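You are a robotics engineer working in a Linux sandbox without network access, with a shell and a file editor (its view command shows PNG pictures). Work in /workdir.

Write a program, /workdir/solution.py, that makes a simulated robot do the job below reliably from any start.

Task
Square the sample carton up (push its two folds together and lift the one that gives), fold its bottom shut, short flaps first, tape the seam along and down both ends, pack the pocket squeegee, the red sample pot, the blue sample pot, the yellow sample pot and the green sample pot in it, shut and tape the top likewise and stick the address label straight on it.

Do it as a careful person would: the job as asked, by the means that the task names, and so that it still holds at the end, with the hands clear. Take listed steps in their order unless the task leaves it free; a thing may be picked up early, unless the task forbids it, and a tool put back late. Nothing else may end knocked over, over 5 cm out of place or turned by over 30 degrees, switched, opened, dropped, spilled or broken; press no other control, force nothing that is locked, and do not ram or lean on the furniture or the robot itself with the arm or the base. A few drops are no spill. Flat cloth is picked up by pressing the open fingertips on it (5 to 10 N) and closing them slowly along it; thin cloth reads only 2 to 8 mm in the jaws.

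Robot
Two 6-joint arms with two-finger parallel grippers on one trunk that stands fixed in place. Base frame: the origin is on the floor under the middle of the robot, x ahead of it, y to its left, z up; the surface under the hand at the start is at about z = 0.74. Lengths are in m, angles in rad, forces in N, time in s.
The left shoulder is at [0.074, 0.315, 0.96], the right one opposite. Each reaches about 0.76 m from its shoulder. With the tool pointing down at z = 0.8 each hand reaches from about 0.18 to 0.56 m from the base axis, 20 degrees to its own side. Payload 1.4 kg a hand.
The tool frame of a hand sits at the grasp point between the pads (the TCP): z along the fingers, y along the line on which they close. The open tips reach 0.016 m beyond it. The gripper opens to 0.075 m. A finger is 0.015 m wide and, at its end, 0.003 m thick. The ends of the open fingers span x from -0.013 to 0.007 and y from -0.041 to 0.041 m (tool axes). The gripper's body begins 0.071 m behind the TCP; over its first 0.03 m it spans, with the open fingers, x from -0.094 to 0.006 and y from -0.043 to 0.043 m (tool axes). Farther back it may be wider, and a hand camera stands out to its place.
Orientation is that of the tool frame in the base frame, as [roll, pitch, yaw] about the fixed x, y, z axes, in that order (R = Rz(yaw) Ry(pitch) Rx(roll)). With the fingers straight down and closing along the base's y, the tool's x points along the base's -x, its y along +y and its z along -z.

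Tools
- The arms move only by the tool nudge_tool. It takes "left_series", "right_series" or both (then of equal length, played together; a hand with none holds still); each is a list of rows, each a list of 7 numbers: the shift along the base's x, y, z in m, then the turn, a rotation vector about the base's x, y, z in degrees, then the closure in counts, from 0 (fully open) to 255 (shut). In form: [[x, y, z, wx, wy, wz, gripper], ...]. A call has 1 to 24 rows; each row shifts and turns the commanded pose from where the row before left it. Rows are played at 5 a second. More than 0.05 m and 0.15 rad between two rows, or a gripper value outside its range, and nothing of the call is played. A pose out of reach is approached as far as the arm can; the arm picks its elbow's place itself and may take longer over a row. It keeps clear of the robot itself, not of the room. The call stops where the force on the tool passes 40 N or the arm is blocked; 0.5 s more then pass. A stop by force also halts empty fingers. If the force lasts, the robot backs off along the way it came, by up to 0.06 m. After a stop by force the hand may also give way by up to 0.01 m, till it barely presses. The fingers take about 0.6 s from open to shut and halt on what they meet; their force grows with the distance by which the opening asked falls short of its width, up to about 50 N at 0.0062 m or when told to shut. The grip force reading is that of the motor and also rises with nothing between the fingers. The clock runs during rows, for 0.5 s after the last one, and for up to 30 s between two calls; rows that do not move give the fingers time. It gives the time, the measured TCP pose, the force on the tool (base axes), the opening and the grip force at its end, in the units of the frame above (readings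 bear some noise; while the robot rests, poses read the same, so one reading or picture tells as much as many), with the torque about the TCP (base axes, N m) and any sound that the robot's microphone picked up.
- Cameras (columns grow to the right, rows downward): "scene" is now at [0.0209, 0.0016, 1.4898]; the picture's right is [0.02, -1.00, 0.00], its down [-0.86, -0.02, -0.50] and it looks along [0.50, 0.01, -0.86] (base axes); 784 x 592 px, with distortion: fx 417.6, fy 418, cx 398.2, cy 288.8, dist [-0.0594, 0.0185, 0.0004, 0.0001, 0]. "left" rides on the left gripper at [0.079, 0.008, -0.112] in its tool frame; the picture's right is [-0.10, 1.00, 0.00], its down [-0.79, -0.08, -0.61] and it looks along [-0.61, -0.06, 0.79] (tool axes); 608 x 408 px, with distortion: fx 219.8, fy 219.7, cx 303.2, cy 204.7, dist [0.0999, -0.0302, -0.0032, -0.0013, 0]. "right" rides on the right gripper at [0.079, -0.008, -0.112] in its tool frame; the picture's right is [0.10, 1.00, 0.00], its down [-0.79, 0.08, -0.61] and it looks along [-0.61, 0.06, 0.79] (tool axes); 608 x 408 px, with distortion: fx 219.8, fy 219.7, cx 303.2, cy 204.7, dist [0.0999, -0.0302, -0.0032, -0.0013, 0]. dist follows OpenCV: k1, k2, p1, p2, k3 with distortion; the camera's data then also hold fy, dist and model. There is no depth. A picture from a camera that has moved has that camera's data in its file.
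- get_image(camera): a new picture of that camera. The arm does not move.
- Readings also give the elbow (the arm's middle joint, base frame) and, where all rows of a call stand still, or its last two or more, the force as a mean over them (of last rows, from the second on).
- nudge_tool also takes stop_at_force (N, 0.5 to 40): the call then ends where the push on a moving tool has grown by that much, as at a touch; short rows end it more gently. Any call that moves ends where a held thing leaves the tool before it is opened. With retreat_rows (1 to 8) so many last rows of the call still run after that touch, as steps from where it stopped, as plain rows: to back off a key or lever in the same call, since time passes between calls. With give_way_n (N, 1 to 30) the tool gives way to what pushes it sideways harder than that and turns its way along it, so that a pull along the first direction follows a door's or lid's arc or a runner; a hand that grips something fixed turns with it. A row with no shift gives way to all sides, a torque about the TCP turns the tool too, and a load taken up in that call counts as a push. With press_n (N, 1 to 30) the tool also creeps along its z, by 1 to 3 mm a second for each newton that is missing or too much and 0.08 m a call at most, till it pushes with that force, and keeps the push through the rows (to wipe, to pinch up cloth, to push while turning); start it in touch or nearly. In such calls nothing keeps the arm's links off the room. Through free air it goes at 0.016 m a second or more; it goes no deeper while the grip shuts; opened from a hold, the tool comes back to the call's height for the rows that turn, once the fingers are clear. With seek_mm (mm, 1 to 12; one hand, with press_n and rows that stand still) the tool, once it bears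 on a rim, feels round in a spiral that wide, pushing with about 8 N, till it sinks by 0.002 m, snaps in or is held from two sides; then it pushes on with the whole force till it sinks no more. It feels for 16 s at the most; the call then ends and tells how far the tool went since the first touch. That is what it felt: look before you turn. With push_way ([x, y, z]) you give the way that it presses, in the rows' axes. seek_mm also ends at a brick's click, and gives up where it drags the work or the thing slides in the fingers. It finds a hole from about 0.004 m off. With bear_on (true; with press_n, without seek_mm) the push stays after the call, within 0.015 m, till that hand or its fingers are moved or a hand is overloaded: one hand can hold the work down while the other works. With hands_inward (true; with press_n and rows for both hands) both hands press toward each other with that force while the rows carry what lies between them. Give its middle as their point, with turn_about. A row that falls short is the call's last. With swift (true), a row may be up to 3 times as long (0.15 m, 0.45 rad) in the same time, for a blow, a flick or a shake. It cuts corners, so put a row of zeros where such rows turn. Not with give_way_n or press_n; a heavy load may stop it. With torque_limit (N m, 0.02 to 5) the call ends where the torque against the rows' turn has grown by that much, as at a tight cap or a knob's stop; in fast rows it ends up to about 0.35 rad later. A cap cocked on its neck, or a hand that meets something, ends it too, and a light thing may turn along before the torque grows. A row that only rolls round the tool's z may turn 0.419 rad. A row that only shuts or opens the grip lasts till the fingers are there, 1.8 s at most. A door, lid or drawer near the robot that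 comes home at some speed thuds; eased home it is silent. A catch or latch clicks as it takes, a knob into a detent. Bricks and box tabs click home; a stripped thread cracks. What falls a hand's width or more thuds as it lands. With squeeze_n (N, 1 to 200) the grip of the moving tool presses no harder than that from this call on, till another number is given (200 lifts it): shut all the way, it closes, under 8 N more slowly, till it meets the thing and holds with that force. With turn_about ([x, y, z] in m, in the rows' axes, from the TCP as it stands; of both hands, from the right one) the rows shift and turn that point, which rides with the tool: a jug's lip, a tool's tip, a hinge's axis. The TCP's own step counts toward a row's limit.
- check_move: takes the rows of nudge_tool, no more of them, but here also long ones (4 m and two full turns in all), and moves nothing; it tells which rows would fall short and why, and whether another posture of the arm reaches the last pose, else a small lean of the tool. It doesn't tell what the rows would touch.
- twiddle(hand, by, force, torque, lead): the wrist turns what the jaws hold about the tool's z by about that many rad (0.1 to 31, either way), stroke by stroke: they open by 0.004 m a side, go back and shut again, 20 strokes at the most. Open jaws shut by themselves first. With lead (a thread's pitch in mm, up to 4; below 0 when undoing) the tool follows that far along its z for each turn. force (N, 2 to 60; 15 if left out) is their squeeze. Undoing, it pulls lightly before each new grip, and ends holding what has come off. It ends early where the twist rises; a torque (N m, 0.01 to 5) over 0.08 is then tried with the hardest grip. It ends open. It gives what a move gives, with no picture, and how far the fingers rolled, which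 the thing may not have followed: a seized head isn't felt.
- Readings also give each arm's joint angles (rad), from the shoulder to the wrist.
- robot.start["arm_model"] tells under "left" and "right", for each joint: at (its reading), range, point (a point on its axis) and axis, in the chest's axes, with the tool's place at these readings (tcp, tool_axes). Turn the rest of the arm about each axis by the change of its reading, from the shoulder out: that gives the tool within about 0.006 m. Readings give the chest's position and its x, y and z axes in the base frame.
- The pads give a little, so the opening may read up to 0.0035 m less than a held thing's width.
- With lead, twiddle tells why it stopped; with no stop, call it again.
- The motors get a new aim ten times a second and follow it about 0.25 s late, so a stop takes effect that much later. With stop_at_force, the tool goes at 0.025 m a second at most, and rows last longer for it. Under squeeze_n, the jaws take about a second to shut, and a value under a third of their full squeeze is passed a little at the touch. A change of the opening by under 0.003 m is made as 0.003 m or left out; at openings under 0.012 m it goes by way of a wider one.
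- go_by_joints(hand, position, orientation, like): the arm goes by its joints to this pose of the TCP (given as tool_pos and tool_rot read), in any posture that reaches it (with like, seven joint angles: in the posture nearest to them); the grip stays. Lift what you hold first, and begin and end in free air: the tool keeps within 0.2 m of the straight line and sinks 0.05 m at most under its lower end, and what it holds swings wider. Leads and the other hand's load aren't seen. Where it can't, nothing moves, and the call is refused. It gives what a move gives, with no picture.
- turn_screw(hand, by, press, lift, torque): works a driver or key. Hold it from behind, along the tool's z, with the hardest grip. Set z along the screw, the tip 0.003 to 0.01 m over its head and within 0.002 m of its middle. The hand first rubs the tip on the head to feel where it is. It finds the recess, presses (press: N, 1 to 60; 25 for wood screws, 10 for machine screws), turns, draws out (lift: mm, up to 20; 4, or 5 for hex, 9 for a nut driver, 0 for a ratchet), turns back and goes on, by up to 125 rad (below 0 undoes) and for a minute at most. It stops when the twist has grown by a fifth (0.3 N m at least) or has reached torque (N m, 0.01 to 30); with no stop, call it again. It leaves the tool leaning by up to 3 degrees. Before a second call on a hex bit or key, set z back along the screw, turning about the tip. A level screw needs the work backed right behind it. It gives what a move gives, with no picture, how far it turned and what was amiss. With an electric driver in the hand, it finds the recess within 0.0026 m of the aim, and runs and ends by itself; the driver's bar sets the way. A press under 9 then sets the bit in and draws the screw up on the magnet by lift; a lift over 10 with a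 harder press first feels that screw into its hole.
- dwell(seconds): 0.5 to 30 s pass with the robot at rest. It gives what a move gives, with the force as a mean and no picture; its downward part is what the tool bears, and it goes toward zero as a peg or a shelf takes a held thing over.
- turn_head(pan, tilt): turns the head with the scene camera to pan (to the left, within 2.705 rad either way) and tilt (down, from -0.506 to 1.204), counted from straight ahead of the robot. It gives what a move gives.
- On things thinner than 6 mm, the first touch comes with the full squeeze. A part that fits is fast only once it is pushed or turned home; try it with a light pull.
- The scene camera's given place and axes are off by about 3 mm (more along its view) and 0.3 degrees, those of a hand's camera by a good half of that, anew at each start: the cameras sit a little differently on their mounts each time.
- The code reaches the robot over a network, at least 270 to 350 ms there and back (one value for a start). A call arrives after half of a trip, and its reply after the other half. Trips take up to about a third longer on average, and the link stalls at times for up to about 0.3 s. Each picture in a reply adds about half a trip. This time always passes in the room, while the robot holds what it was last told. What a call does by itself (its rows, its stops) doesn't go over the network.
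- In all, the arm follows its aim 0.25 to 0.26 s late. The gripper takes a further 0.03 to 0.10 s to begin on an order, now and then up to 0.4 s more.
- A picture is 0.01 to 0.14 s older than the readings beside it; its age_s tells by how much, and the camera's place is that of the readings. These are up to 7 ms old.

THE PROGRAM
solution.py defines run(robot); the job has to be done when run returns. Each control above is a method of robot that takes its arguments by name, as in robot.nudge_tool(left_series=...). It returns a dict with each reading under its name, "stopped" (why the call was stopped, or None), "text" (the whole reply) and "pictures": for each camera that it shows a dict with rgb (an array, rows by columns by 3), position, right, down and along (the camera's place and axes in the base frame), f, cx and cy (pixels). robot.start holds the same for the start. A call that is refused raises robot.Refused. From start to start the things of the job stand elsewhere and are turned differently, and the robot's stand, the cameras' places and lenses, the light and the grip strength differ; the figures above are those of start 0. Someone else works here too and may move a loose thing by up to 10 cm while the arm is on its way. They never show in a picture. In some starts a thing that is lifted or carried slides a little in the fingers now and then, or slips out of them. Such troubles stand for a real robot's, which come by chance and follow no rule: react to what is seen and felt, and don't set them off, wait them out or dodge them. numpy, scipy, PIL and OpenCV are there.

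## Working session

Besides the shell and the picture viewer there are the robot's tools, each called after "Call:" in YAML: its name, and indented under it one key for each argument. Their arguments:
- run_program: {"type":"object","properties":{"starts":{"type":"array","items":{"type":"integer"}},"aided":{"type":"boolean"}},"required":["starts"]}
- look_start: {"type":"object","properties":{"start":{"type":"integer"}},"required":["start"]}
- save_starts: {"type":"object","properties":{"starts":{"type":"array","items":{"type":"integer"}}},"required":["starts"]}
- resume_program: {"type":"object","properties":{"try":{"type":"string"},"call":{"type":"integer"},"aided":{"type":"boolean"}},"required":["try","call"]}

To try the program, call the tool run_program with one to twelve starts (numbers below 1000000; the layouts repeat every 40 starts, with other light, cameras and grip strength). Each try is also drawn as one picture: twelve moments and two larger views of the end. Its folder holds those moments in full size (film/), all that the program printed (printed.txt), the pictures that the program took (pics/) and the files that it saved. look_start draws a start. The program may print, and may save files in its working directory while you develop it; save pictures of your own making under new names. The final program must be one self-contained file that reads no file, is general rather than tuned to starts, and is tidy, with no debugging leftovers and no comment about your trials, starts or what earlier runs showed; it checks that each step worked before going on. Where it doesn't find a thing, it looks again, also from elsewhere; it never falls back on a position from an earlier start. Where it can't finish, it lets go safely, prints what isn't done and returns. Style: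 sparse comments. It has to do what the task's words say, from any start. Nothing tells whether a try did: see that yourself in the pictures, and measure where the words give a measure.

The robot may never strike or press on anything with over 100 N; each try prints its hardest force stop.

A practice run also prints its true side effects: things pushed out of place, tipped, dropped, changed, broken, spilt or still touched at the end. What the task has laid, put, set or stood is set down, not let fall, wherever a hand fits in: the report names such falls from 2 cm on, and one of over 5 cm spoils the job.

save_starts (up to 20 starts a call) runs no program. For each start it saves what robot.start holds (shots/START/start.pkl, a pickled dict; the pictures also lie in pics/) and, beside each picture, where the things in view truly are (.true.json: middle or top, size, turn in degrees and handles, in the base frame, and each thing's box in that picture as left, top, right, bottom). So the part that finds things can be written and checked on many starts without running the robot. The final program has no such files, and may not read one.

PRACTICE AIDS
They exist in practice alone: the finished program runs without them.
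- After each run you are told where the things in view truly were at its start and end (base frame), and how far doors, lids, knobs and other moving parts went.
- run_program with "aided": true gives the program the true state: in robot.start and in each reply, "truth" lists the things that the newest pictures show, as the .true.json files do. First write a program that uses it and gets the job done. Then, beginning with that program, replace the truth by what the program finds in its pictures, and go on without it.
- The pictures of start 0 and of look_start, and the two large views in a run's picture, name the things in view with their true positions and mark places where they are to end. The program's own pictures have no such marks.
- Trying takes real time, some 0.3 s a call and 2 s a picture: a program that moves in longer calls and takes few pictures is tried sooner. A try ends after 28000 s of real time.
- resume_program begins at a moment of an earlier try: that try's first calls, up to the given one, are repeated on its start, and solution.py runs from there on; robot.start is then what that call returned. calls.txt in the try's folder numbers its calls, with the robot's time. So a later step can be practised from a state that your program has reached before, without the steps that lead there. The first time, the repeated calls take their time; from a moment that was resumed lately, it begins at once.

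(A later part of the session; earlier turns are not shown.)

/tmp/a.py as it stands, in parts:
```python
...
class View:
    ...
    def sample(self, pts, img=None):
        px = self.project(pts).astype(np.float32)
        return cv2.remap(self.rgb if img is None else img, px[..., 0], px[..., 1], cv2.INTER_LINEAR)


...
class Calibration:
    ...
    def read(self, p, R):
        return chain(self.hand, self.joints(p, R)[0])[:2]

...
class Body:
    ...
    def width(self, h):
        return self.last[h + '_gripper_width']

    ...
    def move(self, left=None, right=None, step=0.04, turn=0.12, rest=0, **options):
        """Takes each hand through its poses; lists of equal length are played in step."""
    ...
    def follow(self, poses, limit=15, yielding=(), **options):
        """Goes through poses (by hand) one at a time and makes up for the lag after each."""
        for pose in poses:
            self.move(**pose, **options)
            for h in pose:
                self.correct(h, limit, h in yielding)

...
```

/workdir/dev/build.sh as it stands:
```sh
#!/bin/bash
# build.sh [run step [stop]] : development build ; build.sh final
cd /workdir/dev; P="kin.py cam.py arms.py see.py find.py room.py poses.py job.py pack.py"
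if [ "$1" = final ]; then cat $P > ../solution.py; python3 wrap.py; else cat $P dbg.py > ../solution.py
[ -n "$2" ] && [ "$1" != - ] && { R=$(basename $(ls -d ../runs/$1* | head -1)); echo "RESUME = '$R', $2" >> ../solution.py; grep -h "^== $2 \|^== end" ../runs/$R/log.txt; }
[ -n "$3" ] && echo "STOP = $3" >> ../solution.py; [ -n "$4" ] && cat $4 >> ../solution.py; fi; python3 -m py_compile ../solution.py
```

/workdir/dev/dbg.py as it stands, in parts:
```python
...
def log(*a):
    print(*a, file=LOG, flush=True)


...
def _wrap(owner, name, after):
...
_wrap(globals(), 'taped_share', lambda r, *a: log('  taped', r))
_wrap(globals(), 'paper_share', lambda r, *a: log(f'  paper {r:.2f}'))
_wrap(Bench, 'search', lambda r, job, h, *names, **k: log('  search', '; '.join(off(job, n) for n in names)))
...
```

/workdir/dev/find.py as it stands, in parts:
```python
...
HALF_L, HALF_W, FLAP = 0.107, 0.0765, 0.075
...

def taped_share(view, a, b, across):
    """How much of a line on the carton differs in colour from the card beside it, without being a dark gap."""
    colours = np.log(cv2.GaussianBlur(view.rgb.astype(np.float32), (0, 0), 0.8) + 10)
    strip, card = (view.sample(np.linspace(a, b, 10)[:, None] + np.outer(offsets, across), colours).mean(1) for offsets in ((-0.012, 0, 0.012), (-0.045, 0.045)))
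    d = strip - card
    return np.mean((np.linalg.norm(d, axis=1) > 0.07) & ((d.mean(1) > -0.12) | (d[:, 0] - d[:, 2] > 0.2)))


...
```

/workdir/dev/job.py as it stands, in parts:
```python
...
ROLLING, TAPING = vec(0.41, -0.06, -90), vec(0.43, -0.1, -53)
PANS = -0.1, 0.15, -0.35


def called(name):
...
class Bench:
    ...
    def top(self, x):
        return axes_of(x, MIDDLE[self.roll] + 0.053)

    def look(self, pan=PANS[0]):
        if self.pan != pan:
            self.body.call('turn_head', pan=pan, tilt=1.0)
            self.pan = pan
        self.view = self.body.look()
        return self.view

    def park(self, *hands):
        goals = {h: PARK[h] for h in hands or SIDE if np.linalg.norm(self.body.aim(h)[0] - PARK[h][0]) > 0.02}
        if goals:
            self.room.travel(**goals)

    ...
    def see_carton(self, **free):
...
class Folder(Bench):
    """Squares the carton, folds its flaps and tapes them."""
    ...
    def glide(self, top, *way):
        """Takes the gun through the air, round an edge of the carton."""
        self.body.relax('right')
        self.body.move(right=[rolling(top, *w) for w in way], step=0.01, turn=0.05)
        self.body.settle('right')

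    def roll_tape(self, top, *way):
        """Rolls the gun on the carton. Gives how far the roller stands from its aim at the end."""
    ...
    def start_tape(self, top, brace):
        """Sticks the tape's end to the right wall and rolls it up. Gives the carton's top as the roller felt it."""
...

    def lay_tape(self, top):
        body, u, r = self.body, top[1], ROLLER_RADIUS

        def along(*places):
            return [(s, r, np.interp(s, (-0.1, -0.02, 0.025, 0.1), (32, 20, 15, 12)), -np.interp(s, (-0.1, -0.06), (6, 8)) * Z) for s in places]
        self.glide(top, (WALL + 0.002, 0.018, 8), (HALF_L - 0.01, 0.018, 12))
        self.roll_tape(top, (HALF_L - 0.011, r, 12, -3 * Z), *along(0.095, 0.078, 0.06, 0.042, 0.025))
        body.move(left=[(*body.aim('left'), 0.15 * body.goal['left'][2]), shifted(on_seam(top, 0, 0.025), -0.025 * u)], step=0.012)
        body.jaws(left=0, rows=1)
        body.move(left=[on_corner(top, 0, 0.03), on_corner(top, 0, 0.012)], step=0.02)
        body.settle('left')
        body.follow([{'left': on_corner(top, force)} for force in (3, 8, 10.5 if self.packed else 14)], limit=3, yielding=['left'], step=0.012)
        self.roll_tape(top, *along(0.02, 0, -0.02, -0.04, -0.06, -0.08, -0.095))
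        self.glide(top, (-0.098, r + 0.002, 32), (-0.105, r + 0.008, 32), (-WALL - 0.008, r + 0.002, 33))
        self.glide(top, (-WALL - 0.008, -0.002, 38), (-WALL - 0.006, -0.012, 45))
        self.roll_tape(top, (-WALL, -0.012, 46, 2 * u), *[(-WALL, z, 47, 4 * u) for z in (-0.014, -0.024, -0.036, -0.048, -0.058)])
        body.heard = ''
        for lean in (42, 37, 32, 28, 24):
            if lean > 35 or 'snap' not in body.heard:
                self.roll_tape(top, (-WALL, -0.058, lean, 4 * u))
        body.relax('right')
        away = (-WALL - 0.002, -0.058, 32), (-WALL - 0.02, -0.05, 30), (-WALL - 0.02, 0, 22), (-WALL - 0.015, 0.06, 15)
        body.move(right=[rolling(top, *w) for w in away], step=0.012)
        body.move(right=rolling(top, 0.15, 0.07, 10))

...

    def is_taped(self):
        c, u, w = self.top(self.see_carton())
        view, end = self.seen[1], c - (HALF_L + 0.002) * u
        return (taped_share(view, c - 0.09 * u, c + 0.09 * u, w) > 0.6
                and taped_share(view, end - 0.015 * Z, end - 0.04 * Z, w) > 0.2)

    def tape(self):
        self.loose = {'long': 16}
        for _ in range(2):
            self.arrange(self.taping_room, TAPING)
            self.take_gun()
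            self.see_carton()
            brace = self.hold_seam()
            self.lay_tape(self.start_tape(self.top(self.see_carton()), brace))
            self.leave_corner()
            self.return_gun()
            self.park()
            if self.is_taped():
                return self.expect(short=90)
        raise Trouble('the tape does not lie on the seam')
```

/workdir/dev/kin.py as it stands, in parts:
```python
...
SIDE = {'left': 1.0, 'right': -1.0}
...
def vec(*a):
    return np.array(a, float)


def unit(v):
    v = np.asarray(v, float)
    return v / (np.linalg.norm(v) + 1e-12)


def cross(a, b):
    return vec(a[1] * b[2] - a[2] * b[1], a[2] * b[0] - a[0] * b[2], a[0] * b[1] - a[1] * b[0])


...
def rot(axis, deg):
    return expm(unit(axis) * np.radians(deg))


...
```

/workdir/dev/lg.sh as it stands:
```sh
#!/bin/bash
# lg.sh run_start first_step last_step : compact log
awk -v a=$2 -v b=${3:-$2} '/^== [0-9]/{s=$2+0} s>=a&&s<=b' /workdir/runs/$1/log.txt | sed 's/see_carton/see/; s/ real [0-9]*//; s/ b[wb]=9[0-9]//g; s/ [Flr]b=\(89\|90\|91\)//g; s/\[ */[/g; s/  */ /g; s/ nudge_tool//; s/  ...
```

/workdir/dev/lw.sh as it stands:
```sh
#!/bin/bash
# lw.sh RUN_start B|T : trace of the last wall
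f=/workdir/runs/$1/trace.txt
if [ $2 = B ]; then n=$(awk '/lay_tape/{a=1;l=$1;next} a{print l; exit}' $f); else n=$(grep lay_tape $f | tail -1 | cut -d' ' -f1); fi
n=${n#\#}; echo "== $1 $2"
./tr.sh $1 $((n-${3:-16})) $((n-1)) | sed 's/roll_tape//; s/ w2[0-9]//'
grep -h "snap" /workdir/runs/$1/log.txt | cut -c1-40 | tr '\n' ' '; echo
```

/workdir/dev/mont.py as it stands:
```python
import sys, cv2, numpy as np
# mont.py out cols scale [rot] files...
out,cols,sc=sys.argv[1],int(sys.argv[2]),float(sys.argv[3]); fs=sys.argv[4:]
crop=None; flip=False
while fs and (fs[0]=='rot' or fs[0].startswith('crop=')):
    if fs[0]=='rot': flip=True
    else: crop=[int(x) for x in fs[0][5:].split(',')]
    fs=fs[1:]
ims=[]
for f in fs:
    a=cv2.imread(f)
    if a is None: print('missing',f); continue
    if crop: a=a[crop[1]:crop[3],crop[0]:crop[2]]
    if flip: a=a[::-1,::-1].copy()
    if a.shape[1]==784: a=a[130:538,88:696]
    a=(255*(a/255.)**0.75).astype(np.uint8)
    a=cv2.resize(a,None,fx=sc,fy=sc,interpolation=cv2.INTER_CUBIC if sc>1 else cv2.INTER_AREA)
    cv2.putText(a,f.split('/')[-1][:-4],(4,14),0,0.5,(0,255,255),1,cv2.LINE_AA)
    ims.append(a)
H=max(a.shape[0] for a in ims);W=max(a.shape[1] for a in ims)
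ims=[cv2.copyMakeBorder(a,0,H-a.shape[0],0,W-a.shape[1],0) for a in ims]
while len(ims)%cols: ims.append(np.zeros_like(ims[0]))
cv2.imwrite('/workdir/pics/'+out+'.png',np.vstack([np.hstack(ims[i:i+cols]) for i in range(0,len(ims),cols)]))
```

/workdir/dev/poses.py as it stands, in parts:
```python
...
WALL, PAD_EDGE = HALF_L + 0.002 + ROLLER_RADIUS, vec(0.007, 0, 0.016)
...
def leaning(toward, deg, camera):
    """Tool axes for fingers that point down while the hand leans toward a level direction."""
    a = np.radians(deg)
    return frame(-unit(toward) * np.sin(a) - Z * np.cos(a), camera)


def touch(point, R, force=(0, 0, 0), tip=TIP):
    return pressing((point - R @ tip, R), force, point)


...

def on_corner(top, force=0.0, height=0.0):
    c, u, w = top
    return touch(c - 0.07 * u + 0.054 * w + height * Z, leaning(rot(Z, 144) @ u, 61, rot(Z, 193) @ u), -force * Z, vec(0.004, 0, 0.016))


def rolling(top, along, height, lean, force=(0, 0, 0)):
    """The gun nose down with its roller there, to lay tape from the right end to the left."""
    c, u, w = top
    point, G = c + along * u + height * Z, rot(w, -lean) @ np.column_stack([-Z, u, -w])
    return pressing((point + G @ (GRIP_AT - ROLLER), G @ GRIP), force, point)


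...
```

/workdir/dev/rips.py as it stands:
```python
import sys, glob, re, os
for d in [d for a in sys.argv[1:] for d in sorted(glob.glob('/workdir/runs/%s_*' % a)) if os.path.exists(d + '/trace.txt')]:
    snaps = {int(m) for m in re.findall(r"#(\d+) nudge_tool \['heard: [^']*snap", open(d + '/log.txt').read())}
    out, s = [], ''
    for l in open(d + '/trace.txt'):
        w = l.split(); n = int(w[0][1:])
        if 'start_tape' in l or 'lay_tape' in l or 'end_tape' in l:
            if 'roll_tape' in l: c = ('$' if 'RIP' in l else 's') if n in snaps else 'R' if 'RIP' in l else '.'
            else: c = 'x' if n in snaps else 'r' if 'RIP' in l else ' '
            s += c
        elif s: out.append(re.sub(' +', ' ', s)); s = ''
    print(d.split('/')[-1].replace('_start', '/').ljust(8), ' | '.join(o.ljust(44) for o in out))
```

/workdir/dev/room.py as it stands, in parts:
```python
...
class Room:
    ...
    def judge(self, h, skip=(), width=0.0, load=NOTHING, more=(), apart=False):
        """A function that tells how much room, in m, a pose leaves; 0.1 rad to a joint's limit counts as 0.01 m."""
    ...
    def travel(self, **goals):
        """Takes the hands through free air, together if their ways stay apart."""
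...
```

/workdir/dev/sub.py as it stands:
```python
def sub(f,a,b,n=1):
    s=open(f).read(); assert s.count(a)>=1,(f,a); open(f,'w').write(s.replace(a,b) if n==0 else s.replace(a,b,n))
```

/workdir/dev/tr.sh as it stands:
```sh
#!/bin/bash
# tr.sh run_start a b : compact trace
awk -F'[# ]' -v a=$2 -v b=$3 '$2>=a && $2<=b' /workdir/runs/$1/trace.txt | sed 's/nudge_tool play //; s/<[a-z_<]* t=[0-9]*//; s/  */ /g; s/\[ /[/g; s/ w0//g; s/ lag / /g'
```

```bash
cd /workdir/dev; sed -n 52,72p job.py; sed -n 622,736p job.py; grep -n "^PARK" *.py | head -2; grep -n "    def " room.py; grep -n "def judge" -A28 room.py; grep -n "def travel" -A22 room.py
```

```text
    def park(self, *hands):
        goals = {h: PARK[h] for h in hands or SIDE if np.linalg.norm(self.body.aim(h)[0] - PARK[h][0]) > 0.02}
        if goals:
            self.room.travel(**goals)

    def head_views(self, h):
        self.park(h)
        for pan in (0.4, 0.1, 0.7):
            yield self.look(pan * SIDE[h])

    def hand_views(self, h):
        for turn in (0, -30, 30):
            R = rot(Z, turn * SIDE[h] + 15 * (h == 'left') - 15)
            self.room.travel(**{h: (vec(0.06, 0.3 * SIDE[h], 1.0) + 0.27 * R[:, 0], R @ rot(Y, -5) @ DOWN)})
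            yield self.body.look(h)

    def views(self, h, by_hand):
        """Pictures of one side of the table."""
        for source in (self.hand_views, self.head_views) if by_hand else (self.head_views, self.hand_views):
            yield from source(h)

    def close_look(self, h, name, confirmed):
        """A thing's place, turn and height as the hand above it sees them; in glare, a place confirmed from elsewhere."""
        view, (shape, x), others = self.body.look(h), self.things[name], self.room.solids([name])
        fits = [fit(view, shape, (*x, 0), (span, span, 6 * (name not in POTS), 0.008), others, 2400) for span in (0.006, 0.013, 0.02)]
        if name == 'gun':
            fits = [fit_gun(view, rough) for rough, _ in fits]
        least = 0.66 if name == 'squeegee' else 0.8
        return surest([*fits, (vec(*x, 0), 0.85 * least)], 0 if confirmed else least)

    def hover(self, h, name, grasp, opening):
        """Lowers an open hand round a thing after a close look at it."""
        confirmed = False
        for count in range(5):
            shape, x = self.things[name]
            pose = grasp(x)
            self.body.jaws(**{h: opening}, rows=1)
            ways = self.ways_up({h: pose}, 0.085, [name])
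            self.room.travel(**{h: ways[h][-1]})
            seen = self.close_look(h, name, confirmed)
            if seen is not None:
                self.things[name] = shape, seen[:3]
                turn, o = rot(Z, seen[2] - x[2]), standing_at(x)[0] - (seen[3] - np.clip(seen[3], -0.004, 0.003)) * Z
                way = [(standing_at(seen)[0] + turn @ (p - o), turn @ R) for p, R in ways[h]]
                if np.linalg.norm(seen[:2] - x[:2]) > 0.005 and min(self.body.margin(h, pose) for pose in way[:-1]) < 0.07:
                    continue
                self.descend({h: way[1:]})
                self.body.move(**{h: way[0]}, step=0.015)
                if self.body.lag(h)[2] < (0.02 if name == 'gun' else 0.012):
                    self.body.settle(h)
                    return way[0]
                self.rise(0.085, h, skip=[name])
            self.search(h, name, by_hand=count % 2)
            confirmed = np.linalg.norm((self.things[name][1] - x)[:2]) < 0.008
        raise Trouble(f'the {called(name)} is not where it was seen')

    def lift_gun(self, grasp):
        body = self.body
        for _ in range(3):
            pose = self.hover('right', 'gun', grasp, 0.06)
            body.jaws(right=0, rows=5)
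            if 0.017 < body.width('right') < 0.03:
                x = self.things.pop('gun')[1]
                o, G = standing_at(x)
                self.room.held['right'] = held_by(pose, carried(GUN_BEADS, o + GUN_HEIGHT * Z, G))
                body.load['right'] = 3.7, (o + G @ vec(0.015, 0, GUN_HEIGHT) - pose[0]) @ pose[1]
                return x
            body.jaws(right=0.06)
            self.rise(0.09, 'right')
            self.search('right', 'gun')
        raise Trouble('the tape gun could not be gripped')

    def leave_gun(self, x):
        self.body.load['right'], self.room.held['right'], self.things['gun'] = (0.0, np.zeros(3)), NOTHING, (GUN, x)

    def lay_gun(self, x, pose):
        body = self.body
        body.move(right=shifted(pose, 0.012 * Z), step=0.02)
        body.settle('right')
        body.move(right=pose, step=0.008)
        self.leave_gun(x)
        body.move(right=pose)
        body.jaws(right=0.06)
        self.rise(0.09, 'right', skip=['gun'])

    def wrist_turn(self, x):
        """How far the gun must be turned for the hand to take it with the camera toward its nose."""
        return next((turn for turn in range(0, 60, 2) if self.body.margin('right', on_handle(turned_gun(x, turn))) > 0.09), 60)

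    def gun_at_hand(self):
        return turned_gun(self.gun_home, self.wrist_turn(self.gun_home))

    def shift_gun(self, goal):
        """Moves the gun just over the table. The hand leans sideways if it does not reach the handle otherwise."""
        def hold(x, pitch, lean):
            return shifted(on_handle(x, grip=rot(X, lean) @ rot(Y, -pitch) @ DOWN), 0.0005 * abs(lean) * Z)

        def worth(x, pitch, lean):
            margins = (self.body.margin('right', pose) for pose in (hold(x, pitch, lean), hold(goal, pitch, 0)))
            return min(0.2, *margins) - 0.003 * abs(lean)

        def grasp(x):
            plans.append(max(product((5, 15, 25, 35), range(-32, 33, 4)), key=lambda angles: worth(x, *angles)))
            return hold(x, *plans[-1])
        plans = []
        x = self.lift_gun(grasp)
        pitch, lean = plans[-1]
        way = [hold(x + share * (goal - x), pitch, (1 - share) * lean) for share in np.linspace(0, 1, 5)]
        self.body.move(right=[shifted(pose, 0.015 * Z) for pose in way], step=0.015, turn=0.06)
        self.lay_gun(goal, way[-1])

    def has_gun(self):
        if 'gun' not in self.things and self.body.width('right') < 0.012:
            self.leave_gun(self.gun_home)
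        return 'gun' not in self.things

    def take_gun(self):
        self.search('right', 'gun')
        if self.wrist_turn(self.things['gun'][1]) > 8:
            self.shift_gun(self.gun_at_hand())

        def grasp(x):
            if self.wrist_turn(x) > 16:
                raise Trouble('the tape gun does not lie at hand')
            return on_handle(x, self.wrist_turn(x))
        self.lift_gun(grasp)
        self.room.held['right'] = held_by((GRIP_AT, GRIP), GUN_BEADS)
        self.rise(0.12, 'right')

    def return_gun(self):
        x = self.gun_at_hand()
        ways = self.ways_up({'right': shifted(on_handle(x), 0.012 * Z)}, 0.11)
        self.room.travel(right=ways['right'][-1])
        self.body.move(right=ways['right'][:0:-1], step=0.025)
        self.lay_gun(x, on_handle(x))

final_081.py:398:PARK = {h: (vec(0.27, 0.52 * SIDE[h], 0.99), rot(Z, 35 * SIDE[h]) @ rot(Y, -25) @ DOWN) for h in SIDE}
final_106.py:389:PARK = {h: (vec(0.27, 0.52 * SIDE[h], 0.99), rot(Z, 35 * SIDE[h]) @ rot(Y, -25) @ DOWN) for h in SIDE}
43:    def __init__(self, blocks):
46:    def clearance(self, balls):
49:        def outside(a, b):
65:    def __init__(self, body):
70:    def add_poster(self, ends):
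76:    def solids(self, skip=()):
82:    def blocks(self, skip=()):
85:    def judge(self, h, skip=(), width=0.0, load=NOTHING, more=(), apart=False):
91:        def room(pose):
98:    def spare(self, stations, widths=(0.0, 0.0), loads=(NOTHING, NOTHING)):
114:    def route(self, h, goal):
143:    def travel(self, **goals):
179:    def bent(d):
85:    def judge(self, h, skip=(), width=0.0, load=NOTHING, more=(), apart=False):
86-        """A function that tells how much room, in m, a pose leaves; 0.1 rad to a joint's limit counts as 0.01 m."""
87-        blocks = Blocks(self.blocks(skip) + list(more))
88-        other = OTHER[h]
89-        beside = np.concatenate(arm_beads(other, self.body.pose(other), self.body.width(other), self.held[other]))
90-
91-        def room(pose):
92-            tips, arm = arm_beads(h, pose, width, load)
93-            balls = np.r_[tips, arm]
94-            return min(0.1 * self.body.margin(h, pose), blocks.clearance(balls), (arm[:, 2] - arm[:, 3]).min() - TABLE,
95-                       between(balls, beside) if apart else 1.0)
96-        return room
97-
98-    def spare(self, stations, widths=(0.0, 0.0), loads=(NOTHING, NOTHING)):
99-        """The least room that the left and the right hand have, beside the carton, at these stations."""
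100-        blocks, least = Blocks(self.blocks(['carton'])), 1.0
101-        for station in stations:
102-            arms = []
103-            for h, pose in station.items():
104-                tips, arm = arm_beads(h, pose, widths[h == 'right'], loads[h == 'right'])
105-                arms.append(np.r_[tips, arm])
106-                least = min(least, 0.1 * self.body.margin(h, pose), blocks.clearance(arms[-1]), (arm[:, 2] - arm[:, 3]).min() - TABLE)
107-                if len(pose) > 2 and self.trunk.clearance(arm) < 0.02 + 0.004 * np.linalg.norm(pose[2][:3]):
108-                    least = min(least, self.trunk.clearance(arm_beads(h, self.body.command(h, pose))[1]) + 0.008)
109-            if len(arms) == 2:
110-                gap = between(*arms)
111-                least = min(least, gap + 0.004, 2.5 * gap - 0.008)
112-        return least
113-
143:    def travel(self, **goals):
144-        """Takes the hands through free air, together if their ways stay apart."""
145-        self.body.relax(*goals)
146-        for h in self.body.astray & set(goals):
147-            self.body.anchor(h)
148-        ways = {h: self.route(h, goal) for h, goal in goals.items()}
149-        if len(ways) == 2:
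150-            n = max(len(way) for way, _ in ways.values())
151-            even = {h: way + way[-1:] * (n - len(way)) for h, (way, _) in ways.items()}
152-            gaps = [between(*(np.concatenate(arm_beads(h, even[h][k], self.body.width(h), self.held[h])) for h in SIDE)) for k in range(n)]
153-            if min(gaps) > min(0.03, gaps[0] - 0.003, gaps[-1] - 0.003) and min(spare for _, spare in ways.values()) > -0.01:
154-                return self.body.move(**even, step=0.049, turn=0.148)
155-            for h in sorted(ways, key=lambda h: -ways[h][1]):
156-                self.travel(**{h: goals[h]})
157-        else:
158-            self.body.move(**{h: way for h, (way, _) in ways.items()}, step=0.049, turn=0.148)
159-
160-
161-def climb(worth, start, scale, rounds=150, enough=np.inf):
162-    """The numbers near start that are worth the most."""
163-    rng, best = np.random.default_rng(0), vec(*start)
164-    most = worth(best)
165-    for size in np.geomspace(1.0, 0.06, rounds):
```

```bash
cd /workdir/dev; grep -n "^def leaning" -A8 poses.py room.py kin.py | cut -d- -f3-; grep -n "^def touch" -A6 poses.py room.py | cut -d- -f3-; sed -n 543,550p job.py; cp job.py job_106.py.bak
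python3 - <<'E'
from sub import sub
sub('poses.py', '''def on_corner(top, force=0.0, height=0.0):
    c, u, w = top
    return touch(c - 0.07 * u + 0.054 * w + height * Z, leaning(rot(Z, 144) @ u, 61, rot(Z, 193) @ u), -force * Z, vec(0.004, 0, 0.016))
''', '''def on_corner(top, force=0.0, height=0.0, pull=0.0):
    c, u, w = top
    R = leaning(rot(Z, 144) @ u, 61, rot(Z, 193) @ u)
    return touch(c - 0.07 * u + 0.054 * w + height * Z, R, -force * Z - pull * u, vec(0.004, 0, 0.016))


def facing_end(h, top, turn, height):
    """The hand with its camera on the end wall at its side."""
    c, u, _ = top
    n = rot(Z, -turn) @ u * -SIDE[h]
    return c - SIDE[h] * HALF_L * u + 0.1 * n + height * Z, leaning(n, 10, n)
''')
sub('job.py', '''        body.follow([{'left': on_corner(top, force)} for force in (3, 8, 10.5 if self.packed else 14)], limit=3, yielding=['left'], step=0.012)
''', '''        body.follow([{'left': on_corner(top, force)} for force in (3, 8, hold)], limit=3, yielding=['left'], step=0.012)
''')
sub('job.py', '''    def lay_tape(self, top):
''', '''    def lay_tape(self, top, hold):
        """Rolls the tape along the seam. The left hand makes way and then presses on a corner with that force."""
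''')
sub('job.py', '''        self.glide(top, (-WALL - 0.008, -0.002, 38), (-WALL - 0.006, -0.012, 45))
        self.roll_tape(top, (-WALL, -0.012, 46, 2 * u), *[(-WALL, z, 47, 4 * u) for z in (-0.014, -0.024, -0.036, -0.048, -0.058)])
        body.heard = ''
        for lean''', '''
    def end_tape(self, top, hold):
        """Rolls the tape down the left wall while the left hand holds against it."""
        body, u = self.body, top[1]

        def press(depth, force):
            body.move(left=on_corner(top, hold, pull=0.7 * (force - 2)), right=rolling(top, -WALL, -depth, 47, force * u), step=0.008)

        def pays_out(force, approach):
            self.glide(top, approach, (-WALL - 0.006, -0.012, 45))
            self.roll_tape(top, (-WALL, -0.012, 46, 2 * u))
            press(0.013, force)
            self.roll_tape(top, (-WALL, -0.022, 47, force * u))
            body.heard = ''
            self.roll_tape(top, *[(-WALL, z, 47, force * u) for z in (-0.034, -0.046)])
            ripped = 'rip' in body.heard
            self.roll_tape(top, (-WALL, -0.058, 47, force * u))
            press(0.058, 4)
            return ripped
        if not pays_out(END_FORCE, (-WALL - 0.008, -0.002, 38)):
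            pays_out(8, (-WALL - 0.008, -0.056, 47))

    def cut_tape(self, top):
        body, u = self.body, top[1]
        body.heard = ''
        for lean''')
sub('job.py', '''    def is_taped(self):
        c, u, w = self.top(self.see_carton())
        view, end = self.seen[1], c - (HALF_L + 0.002) * u
        return (taped_share(view, c - 0.09 * u, c + 0.09 * u, w) > 0.6
                and taped_share(view, end - 0.015 * Z, end - 0.04 * Z, w) > 0.2)
''', '''    def end_views(self, h, top):
        yield self.seen[1]
        for turn, heights in ((35, (0.0, 0.04)), (15, (0.03, 0.06)), (55, (0.01, 0.05))):
            room = self.room.judge(h, width=self.body.width(h), apart=True)
            for pose in [pose for pose in (facing_end(h, top, turn, z) for z in heights) if room(pose) > 0.015][:1]:
                self.room.travel(**{h: pose})
                view = self.body.look(h)
                self.park(h)
                yield view

    def is_taped(self):
        c, u, w = top = self.top(self.see_carton())
        return (taped_share(self.seen[1], c - 0.09 * u, c + 0.09 * u, w) > 0.6
                and all(any(shows_tab(view, c, -SIDE[h] * u) for view in self.end_views(h, top)) for h in SIDE))
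''')
sub('job.py', '''            self.lay_tape(self.start_tape(self.top(self.see_carton()), brace))
''', '''            top = self.start_tape(self.top(self.see_carton()), brace)
            hold = 10.5 if self.packed else 14
            self.lay_tape(top, hold)
            self.end_tape(top, hold)
            self.cut_tape(top)
''')
sub('job.py', "PANS = -0.1, 0.15, -0.35\n", "PANS = -0.1, 0.15, -0.35\nEND_FORCE = 6.5\n")
sub('find.py', '''def taped_share(view, a, b, across):
    """How much of a line on the carton differs in colour from the card beside it, without being a dark gap."""
    colours = np.log(cv2.GaussianBlur(view.rgb.astype(np.float32), (0, 0), 0.8) + 10)
    strip, card = (view.sample(np.linspace(a, b, 10)[:, None] + np.outer(offsets, across), colours).mean(1) for offsets in ((-0.012, 0, 0.012), (-0.045, 0.045)))
    d = strip - card
    return np.mean((np.linalg.norm(d, axis=1) > 0.07) & ((d.mean(1) > -0.12) | (d[:, 0] - d[:, 2] > 0.2)))
''', '''def strip_tint(view, a, b, across):
    """How the colours along a line on the carton differ from those of the card beside it."""
    colours, line = np.log(cv2.GaussianBlur(view.rgb.astype(np.float32), (0, 0), 0.8) + 10), np.linspace(a, b, 10)[:, None]
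    strip, card = (view.sample(line + np.outer(offsets, across), colours).mean(1) for offsets in ((-0.012, 0, 0.012), (-0.045, 0.045)))
    return strip - card


def taped_share(view, a, b, across):
    """How much of a line on the carton differs from the card, without being a dark gap."""
    d = strip_tint(view, a, b, across)
    return np.mean((np.linalg.norm(d, axis=1) > 0.07) & ((d.mean(1) > -0.12) | (d[:, 0] - d[:, 2] > 0.2)))


def shows_tab(view, top, out):
    """Whether amber tape is seen to run 4 cm down the end wall that faces that way."""
    edge = top + (HALF_L + 0.002) * out
    amber = strip_tint(view, edge - 0.02 * Z, edge - 0.04 * Z, cross(Z, out)) @ (1, 0, -1)
    return unit(view.p - edge) @ out > 0.15 and amber[2:].min() > max(0.15, 0.5 * amber.max())
''')
sub('dbg.py', "_wrap(globals(), 'paper_share'", """_wrap(globals(), 'shows_tab', lambda r, v, c, n: unit(v.p - c - .107 * n) @ n > 0 and log(f'  #{v.n} tab {v.name} {r}', (100 * strip_tint(v, c + .107 * n - .015 * Z, c + .107 * n - .06 * Z, cross(Z, n)) @ (1, 0, -1)).round().astype(int)))
_wrap(globals(), 'paper_share'""")
E
sed -i "s/or 'end_tape' in l/or 'end_tape' in l or 'cut_tape' in l/" rips.py
cat > x4.py <<'E'
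END_FORCE = 2.6
_ev = Folder.end_views
Folder.end_views = lambda job, h, top: list(_ev(job, h, top))[::-1]
E
./build.sh 099_start122 5 6 x4.py; grep -n "^class" job.py pack.py
```

```text
poses.py:35:def leaning(toward, deg, camera):
    """Tool axes for fingers that point down while the hand leans toward a level direction."""
    a = np.radians(deg)
    return frame(-unit(toward) * np.sin(a) - Z * np.cos(a), camera)


def touch(point, R, force=(0, 0, 0), tip=TIP):
    return pressing((point - R @ tip, R), force, point)

poses.py:41:def touch(point, R, force=(0, 0, 0), tip=TIP):
    return pressing((point - R @ tip, R), force, point)


def homeward(h, point):
    return vec(0.06 - point[0], 0.3 * SIDE[h] - point[1], 0)

    def taping_room(self, x):
        top, r = self.top(x), ROLLER_RADIUS
        u, loads = top[1], (NOTHING, held_by((GRIP_AT, GRIP), GUN_BEADS))
        early = (WALL + 0.015, -0.055, 5), (WALL, 0.018, 8), (0.025, r, 15, -8 * Z)
        late = (-WALL - 0.008, r + 0.002, 33), (-WALL - 0.006, -0.012, 45), (-WALL, -0.058, 47, 4 * u), (-WALL - 0.02, -0.05, 32)
        return min(self.room.spare([{'left': on_seam(top, 18), 'right': rolling(top, *w)} for w in early], (0.036, 0.024), loads),
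                   self.room.spare([{'left': on_corner(top, 12), 'right': rolling(top, *w)} for w in late], (0, 0.024), loads))

== 5 tape the bottom call 295 t=715 real 866
== end call 882 t=1934 real 2511
job.py:13:class Bench:
job.py:383:class Folder(Bench):
pack.py:44:class Job(Folder):
```

```bash
cd /workdir/dev; python3 - <<'E'
s = open('job.py').read()
a, b = s.index("\n        def pays_out"), s.index("\n    def cut_tape")
s = s[:a] + '''        for force, *approach in ((END_FORCE, -0.002, 38), (8, -0.046, 47)):
            self.glide(top, (-WALL - 0.008, *approach), (-WALL - 0.006, -0.012, 45))
            self.roll_tape(top, (-WALL, -0.012, 46, 2 * u))
            press(0.013, force)
            self.roll_tape(top, (-WALL, -0.022, 47, force * u))
            body.heard = ''
            self.roll_tape(top, *[(-WALL, z, 47, force * u) for z in (-0.034, -0.046)])
            if 'rip' in body.heard:
                break
            press(0.046, 2)
        press(0.058, force)
        press(0.058, 4)
''' + s[b:]
open('job.py', 'w').write(s)
E
cat > x5.py <<'E'
_ev = Folder.end_views
Folder.end_views = lambda job, h, top: list(_ev(job, h, top))[::-1]
E
./build.sh 099_start122 5 6 x5.py
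```

```text
== 5 tape the bottom call 295 t=715 real 866
== end call 882 t=1934 real 2511
```

Call:
resume_program:
  try: "099_start122"
  call: 295
  aided: true

```text
start 122: the program ran to its end; ended at 932 s after 111 calls; force stops 0; side effects: none; picture: runs/107_start122/film.png
truly, at the start (base frame, m): sample carton middle [0.342, 0.01, 0.742], turned -101.0 degrees; pocket squeegee middle [0.425, 0.354, 0.755], turned 111.0 degrees; sample carton inside top [0.298, 0.018, 0.818], turned -101.0 degrees; red sample pot middle [0.362, 0.289, 0.765], turned 96.0 degrees; blue sample pot middle [0.336, 0.371, 0.765], turned 105.0 degrees; yellow sample pot middle [0.281, 0.263, 0.765], turned 114.0 degrees; green sample pot middle [0.255, 0.345, 0.765], turned 123.0 degrees; address label middle [0.446, -0.339, 0.815], turned -94.0 degrees; sample carton left bottom flap middle [0.265, 0.056, 0.748], turned to 0.0 degrees (shut 90.0, open 0.0); sample carton front bottom flap middle [0.255, 0.027, 0.742], turned to 0.0 degrees (shut 90.0, open 0.0); goods tray middle [0.349, 0.33, 0.746], turned 108.0 degrees; sample carton left wall middle [0.348, 0.039, 0.748], turned to 2.0 degrees (shut 90.0, open 0.0); sample carton back bottom flap middle [0.226, -0.12, 0.751], turned to 0.0 degrees (shut 90.0, open 0.0); sample carton back wall middle [0.313, -0.137, 0.751], turned to 178.0 degrees (shut 90.0, open 0.0); sample carton left top flap middle [0.431, 0.023, 0.748], turned to 0.0 degrees (shut 90.0, open 0.0); sample carton front top flap middle [0.429, -0.008, 0.742], turned to 0.0 degrees (shut 90.0, open 0.0)
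truly, at the end (base frame, m): sample carton middle [0.387, -0.181, 0.866], turned -44.0 degrees; pocket squeegee middle [0.425, 0.354, 0.755], turned 111.0 degrees; sample carton inside top [0.44, -0.125, 0.911], turned -44.0 degrees; red sample pot middle [0.362, 0.289, 0.765], turned 96.0 degrees; blue sample pot middle [0.336, 0.371, 0.765], turned 105.0 degrees; yellow sample pot middle [0.281, 0.263, 0.765], turned 114.0 degrees; green sample pot middle [0.255, 0.345, 0.765], turned 123.0 degrees; address label middle [0.446, -0.339, 0.815], turned -94.0 degrees; red tape gun middle [0.375, -0.503, 0.769], turned 15.0 degrees; goods tray middle [0.349, 0.33, 0.746], turned 108.0 degrees; label feeder middle [0.472, -0.341, 0.777], turned -94.0 degrees; sample carton front bottom flap middle [0.414, -0.153, 0.917], turned to 90.3 degrees (shut 90.0, open 0.0); sample carton right bottom flap middle [0.493, -0.174, 0.912], turned to 91.2 degrees (shut 90.0, open 0.0); sample carton front top flap middle [0.388, -0.18, 0.778], turned to 1.4 degrees (shut 90.0, open 0.0); sample carton right wall middle [0.52, -0.202, 0.866], turned to 87.4 degrees (shut 90.0, open 0.0)
truly, parts that move: sample carton left bottom flap turns from 90 (shut) to 0 (open) degrees: 0 at the start, 0 to 150.5 on the way, 91.3 at the end; sample carton front bottom flap turns from 90 (shut) to 0 (open) degrees: 0 at the start, -1.4 to 90.4 on the way, 90.3 at the end; sample carton left wall turns from 90 (shut) to 0 (open) degrees: 2 at the start, 2 to 135 on the way, 87.4 at the end; sample carton back bottom flap turns from 90 (shut) to 0 (open) degrees: 0 at the start, 0 to 90.4 on the way, 90.3 at the end; sample carton back wall turns from 90 (shut) to 0 (open) degrees: 178 at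 the start, 45 to 178 on the way, 92.6 at the end; sample carton left top flap turns from 90 (shut) to 0 (open) degrees: 0 at the start, 0 to 0 on the way, 0 at the end; sample carton front top flap turns from 90 (shut) to 0 (open) degrees: 0 at the start, -0.6 to 2.9 on the way, 1.4 at the end; sample carton back top flap turns from 90 (shut) to 0 (open) degrees: 0 at the start, -0.8 to 2.7 on the way, -0.1 at the end
```

```bash
cd /workdir/dev; sed -i 's/lay_tape/cut_tape/g' lw.sh; W=150 ./lg.sh 107_start122 5 6 | tail -32; ./lw.sh 107_start122 B 18; python3 rips.py 107; python3 mont.py ../pics/b.png 3 0.7 $(ls ../runs/107_start122/pics/*.png | tail -6)
```

```text
== 5 tape the bottom call 296 t=716
 arranged [433 -132 -50.6] need 20 stand 11 clamp 5
 search gun [370 -497 6.9] err [-2 2 0.9]
 #308 hover gun [368 -500 5.2] err [-4 -1 -0.8] 0.99
 #312 see [433 -132 -50.6 91.7 72 88 53 88] 0.73 | T Fb=52
 #326 see [425 -124 -48.8 91.7 90 88 90 88] 0.73 | T [432 -128 866] 38.1 lw=87
 #377 ['heard: snap']
 #394 see [443 -130 -44.5 91.7 90 88 90 88] 0.65 | T rw=87
 taped 1.0
 #402 tab left False [-23 -24 -23 -26 -26 -25 -23 -24 -25 -26]
 #399 tab left False [-22 -23 -25 -24 -23 -24 -34 -33 -26 -11]
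 #396 tab left False [-17 -18 -21 -23 -22 -23 -21 -23 -25 -26]
 #394 tab scene True [29 53 69 66 65 63 59 57 58 58]
 #405 tab right True [66 66 64 64 64 63 64 61 39 5]
== end call 406 t=932
== 107_start122 B
#361  | l [417 -21 925] [-6 1 -3] 2d F [0 0 15] | r [332 -10 1115] [-2 1 -1] 0d F [0 -3 4] RIP
#362  | l [417 -21 925] [-6 1 -3] 2d F [0 1 15] | r [320 6 1112] [1 0 -1] 0d F [0 -3 -3] RIP
#363 glide | l [416 -21 925] [-6 1 -3] 2d F [1 0 15] | r [294 38 1113] [1 2 -1] 1d F [0 0 -3] 
#364 glide | l [416 -21 925] [-6 1 -3] 2d F [0 0 15] | r [294 37 1114] [1 1 1] 0d F [1 0 -3] 
#365 glide | l [416 -21 925] [-6 1 -3] 2d F [1 0 15] | r [293 38 1116] [0 2 3] 1d F [1 1 -2] 
#366 glide | l [416 -21 925] [-6 1 -3] 2d F [1 0 15] | r [273 64 1071] [2 3 4] 1d F [0 -1 -2] 
#367 glide | l [416 -21 925] [-6 1 -3] 2d F [0 0 15] | r [271 61 1065] [1 0 -2] 0d F [0 -1 -6] 
#368 glide | l [416 -21 925] [-6 1 -3] 2d F [1 0 14] | r [271 62 1065] [0 0 -2] 0d F [0 0 -5] 
#369  | l [416 -21 925] [-6 1 -3] 2d F [1 0 14] | r [274 57 1065] [1 -2 0] 1d F [0 -3 -7] 
#370 end_tape | l [417 -20 925] [-6 2 -3] 2d F [1 -1 15] | r [275 55 1062] [4 -6 1] 1d F [-4 3 -2] RIP
#371  | l [417 -20 925] [-6 2 -3] 2d F [2 -1 14] | r [275 55 1056] [4 -6 3] 1d F [-3 4 -3] 
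#372  | l [417 -20 925] [-6 2 -3] 2d F [3 -2 15] | r [275 56 1041] [4 -6 1] 1d F [-4 1 -3] RIP
#373  | l [417 -20 925] [-6 2 -3] 2d F [2 -2 15] | r [276 56 1031] [5 -5 2] 0d F [-4 4 -3] RIP
#374 end_tape | l [416 -22 925] [-6 1 -3] 2d F [-1 -1 13] | r [277 50 1012] [6 -11 -5] 2d F [-3 4 -4] 
#375 end_tape | l [418 -21 925] [-4 2 -3] 2d F [-1 0 13] | r [276 51 1010] [5 -10 -7] 2d F [-1 2 -1] 
#376  | l [418 -21 925] [-4 2 -3] 2d F [-1 -1 13] | r [286 41 1019] [6 -10 -7] 2d F [-2 4 -4] 
#377  | l [418 -21 925] [-4 2 -3] 2d F [0 -2 14] | r [298 30 1034] [8 -10 -2] 1d F [-3 3 -4] 
#378 cut_tape | l [418 -21 925] [-4 2 -3] 2d F [0 -1 14] | r [330 0 1174] [2 3 -1] 0d F [-1 0 -6] 
  #377 nudge_tool ['heard: snap'] 
107/122   . .R.R R.RRRR .RRRRRR .r.RR .s             
```

View /workdir/pics/b.png

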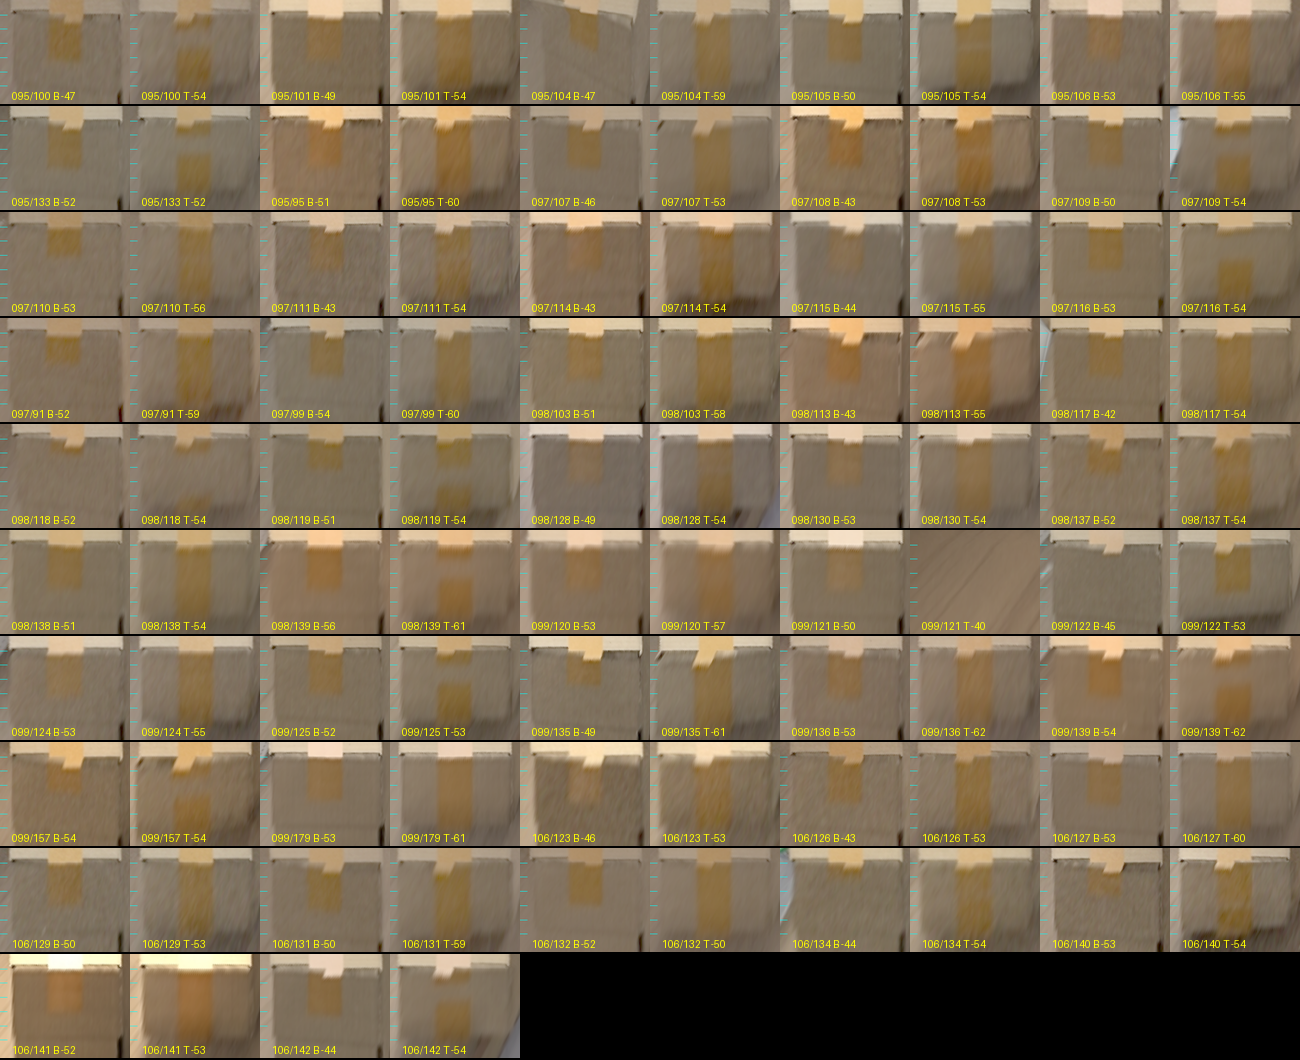

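```bash
cd /workdir/dev; cat > sh6.py <<'E'
import sys
from PIL import Image, ImageDraw
fs = sys.argv[2:]; k = int(sys.argv[1]); W = 1300 // k; H = W * 408 // 608
S = Image.new('RGB', (1300, H * ((len(fs) + k - 1) // k)))
for i, f in enumerate(fs):
    m = Image.open(f).convert('RGB').resize((W, H), Image.LANCZOS); ImageDraw.Draw(m).text((3, 3), f.split('/')[-3][4:] + ' ' + f.split('/')[-1], fill='yellow'); S.paste(m, (i % k * W, i // k * H))
S.save('/workdir/pics/b.png')
E
python3 sh6.py 3 $(ls ../runs/107_start122/pics/*.png | tail -6)
```

```text
(no output)
```

View /workdir/pics/b.png

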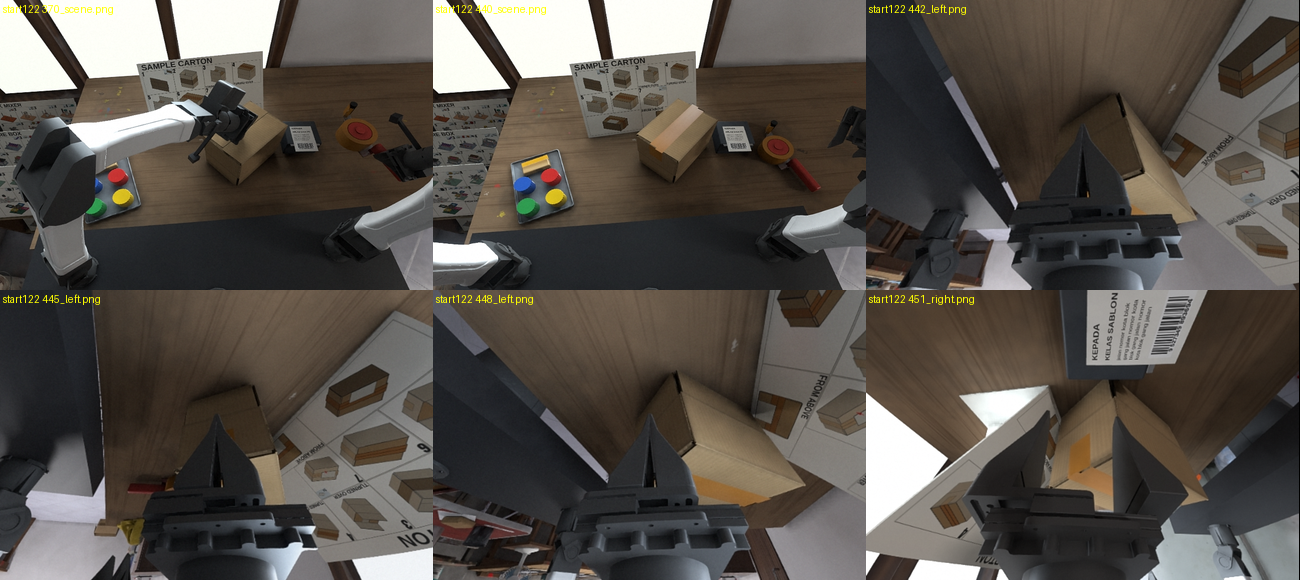

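```bash
cd /workdir/dev; grep -n "0.079" *.py | grep -v "^final\|^[a-z][0-9]" | head; python3 - <<'E'
from sub import sub
s = open('poses.py').read()
a, b = s.index('def facing_end'), s.index('def rolling(')
s = s[:a] + '''def facing_end(h, top, turn, roll):
    """The hand whose camera sees the end wall at its side, clear of the fingers."""
    out = -SIDE[h] * top[1]
    sight = leaning(rot(Z, -turn) @ out, 48, Z)
    R = sight @ rot(Z, roll) @ rot(Y, 15)
    return touch(top[0] + HALF_L * out - 0.03 * Z - 0.25 * sight[:, 2], R, tip=vec(0.079, 0, -0.112))[:2]


''' + s[b:]
open('poses.py', 'w').write(s)
s = open('job.py').read()
a, b = s.index('        for turn, heights in'), s.index('\n    def is_taped')
s = s[:a] + '''        for turn in (25, 0, 40):
            room = self.room.judge(h, width=self.body.width(h), apart=True)
            pose = max((facing_end(h, top, turn, roll) for roll in range(0, 360, 20)), key=room)
            if room(pose) > 0.015:
                self.room.travel(**{h: pose})
                view = self.body.look(h)
                self.park(h)
                yield view
''' + s[b:]
open('job.py', 'w').write(s)
E
sed -n 114,142p room.py; head -30 y12.py
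```

```text
room.py:15:PALM = np.concatenate([*(beads((-0.009, y, -0.086), (-0.079, y, -0.086), 0.016, 4) for y in (-0.028, 0, 0.028)),
see.py:135:        p = eye - R @ vec(0.079, 0, -0.112)
    def route(self, h, goal):
        """Poses through free air to the goal, straight in the joints or by a detour."""
        cal, width = self.body.cal[h], max(self.body.width(h), self.body.opening(h))
        berths = [(middle, R, half + 0.014, rounding + 0.014) for middle, R, half, rounding in self.solids()]
        unknown = vec(0.6, 0, self.unknown_below - 0.1), np.eye(3), vec(1, 1, 0.1), 0.0
        room = self.judge(h, self.things, width, self.held[h], [*berths, unknown], apart=True)
        ends = self.body.aim(h), goal
        q0, q1 = (np.clip(cal.joints(*pose[:2])[0], Q_MIN + 0.07, Q_MAX - 0.07) for pose in ends)
        tight = [room(pose) for pose in ends]
        rng, detours = np.random.default_rng(0), []
        for _ in range(150):
            shares = np.sort(rng.uniform(0, 1, rng.integers(1, 3))).round(rng.integers(0, 2))
            raised = vec(0, -0.25, -0.1, 0.1, 0, 0) + vec(0.25, 0.2, 0.25, 0.35, 0.25, 0.2) * rng.normal(size=(len(shares), 6))
            detours.append([q0, *np.clip(q0 + shares[:, None] * (q1 - q0) + raised * rng.uniform(0.3, 1.5), Q_MIN + vec(0.25, 0.25, 0.6, 0.25, 0.25, 0.25), Q_MAX - 0.25), q1])
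        best = -1.0, None
        for way in [[q0, q1]] + sorted(detours, key=lambda w: np.linalg.norm(np.diff(w, axis=0), axis=1).sum()):
            stations = np.concatenate([np.linspace(a, b, int(abs(b - a).max() / 0.085) + 2)[1:] for a, b in zip(way, way[1:])])
            worst = 1.0
            for q in rng.permutation(stations):
                need = min(0.015, *(t + 0.03 * np.linalg.norm(q - e) for t, e in zip(tight, (q0, q1))))
                worst = min(worst, room(cal.true(*chain(h, q)[:2])) - need)
                if worst < best[0]:
                    break
            if worst > best[0]:
                best = worst, stations
            if worst > -0.003:
                break
        return [cal.true(*chain(h, q)[:2]) for q in best[1][:-1]] + [goal], best[0]

from dv import *
def foot_of(grid,mask):
    pale = cv2.morphologyEx(mask.astype(np.uint8), cv2.MORPH_CLOSE, np.ones((5, 5)))
    found = patches(grid, pale * (grid[..., 0] > 0.45) * (abs(grid[..., 1] + 0.13) < 0.4), 4000)
    if not found:
        return None
    foot = np.array([found[0][found[0][:, 1] == y].min(0) for y in np.unique(found[0][:, 1])])
    lines = [np.polyfit(foot[[i, i + 30], 1], foot[[i, i + 30], 0], 1) for i in range(len(foot) - 30)]
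    on = max((abs(np.polyval(l, foot[:, 1]) - foot[:, 0]) < 0.004 for l in lines if abs(l[0]) < 0.6), key=np.sum, default=np.zeros(1))
    if on.sum() < 40:
        return None
    ends = foot[on, 1][[0, -1]]
    return np.c_[np.polyval(np.polyfit(foot[on, 1], foot[on, 0], 1), ends), ends],on.sum()
seen=set()
for d in sorted(glob.glob('/workdir/runs/0[67]*_start*'))[::-1]:
    run=os.path.basename(d); s=int(run.split('start')[1])
    if s in seen or not os.path.exists(d+'/v/0007_scene.pkl'): continue
    seen.add(s); v=lv(run,7); grid,hue,sat,val=top_view(v,TABLE+.004)
    m=(grid[...,0]>.35)&(grid[...,0]<.7)&(val>0)&(abs(grid[...,1]+.1)<.5)
    res=[foot_of(grid,(sat<t)&(val>vv)) for t,vv in ((.2,.27),(.14,.27),(.26,.27),(.32,.27),(.38,.27),(.2,.18))]
    if res[0] is None or res[0][1]<170: print(s,'sat %.2f'%np.percentile(sat[m],70),' '.join('-' if r is None else '%d@%.0f,%.0f'%(r[1],*r[0].mean(0)*1000) for r in res))
print(len(seen))
```

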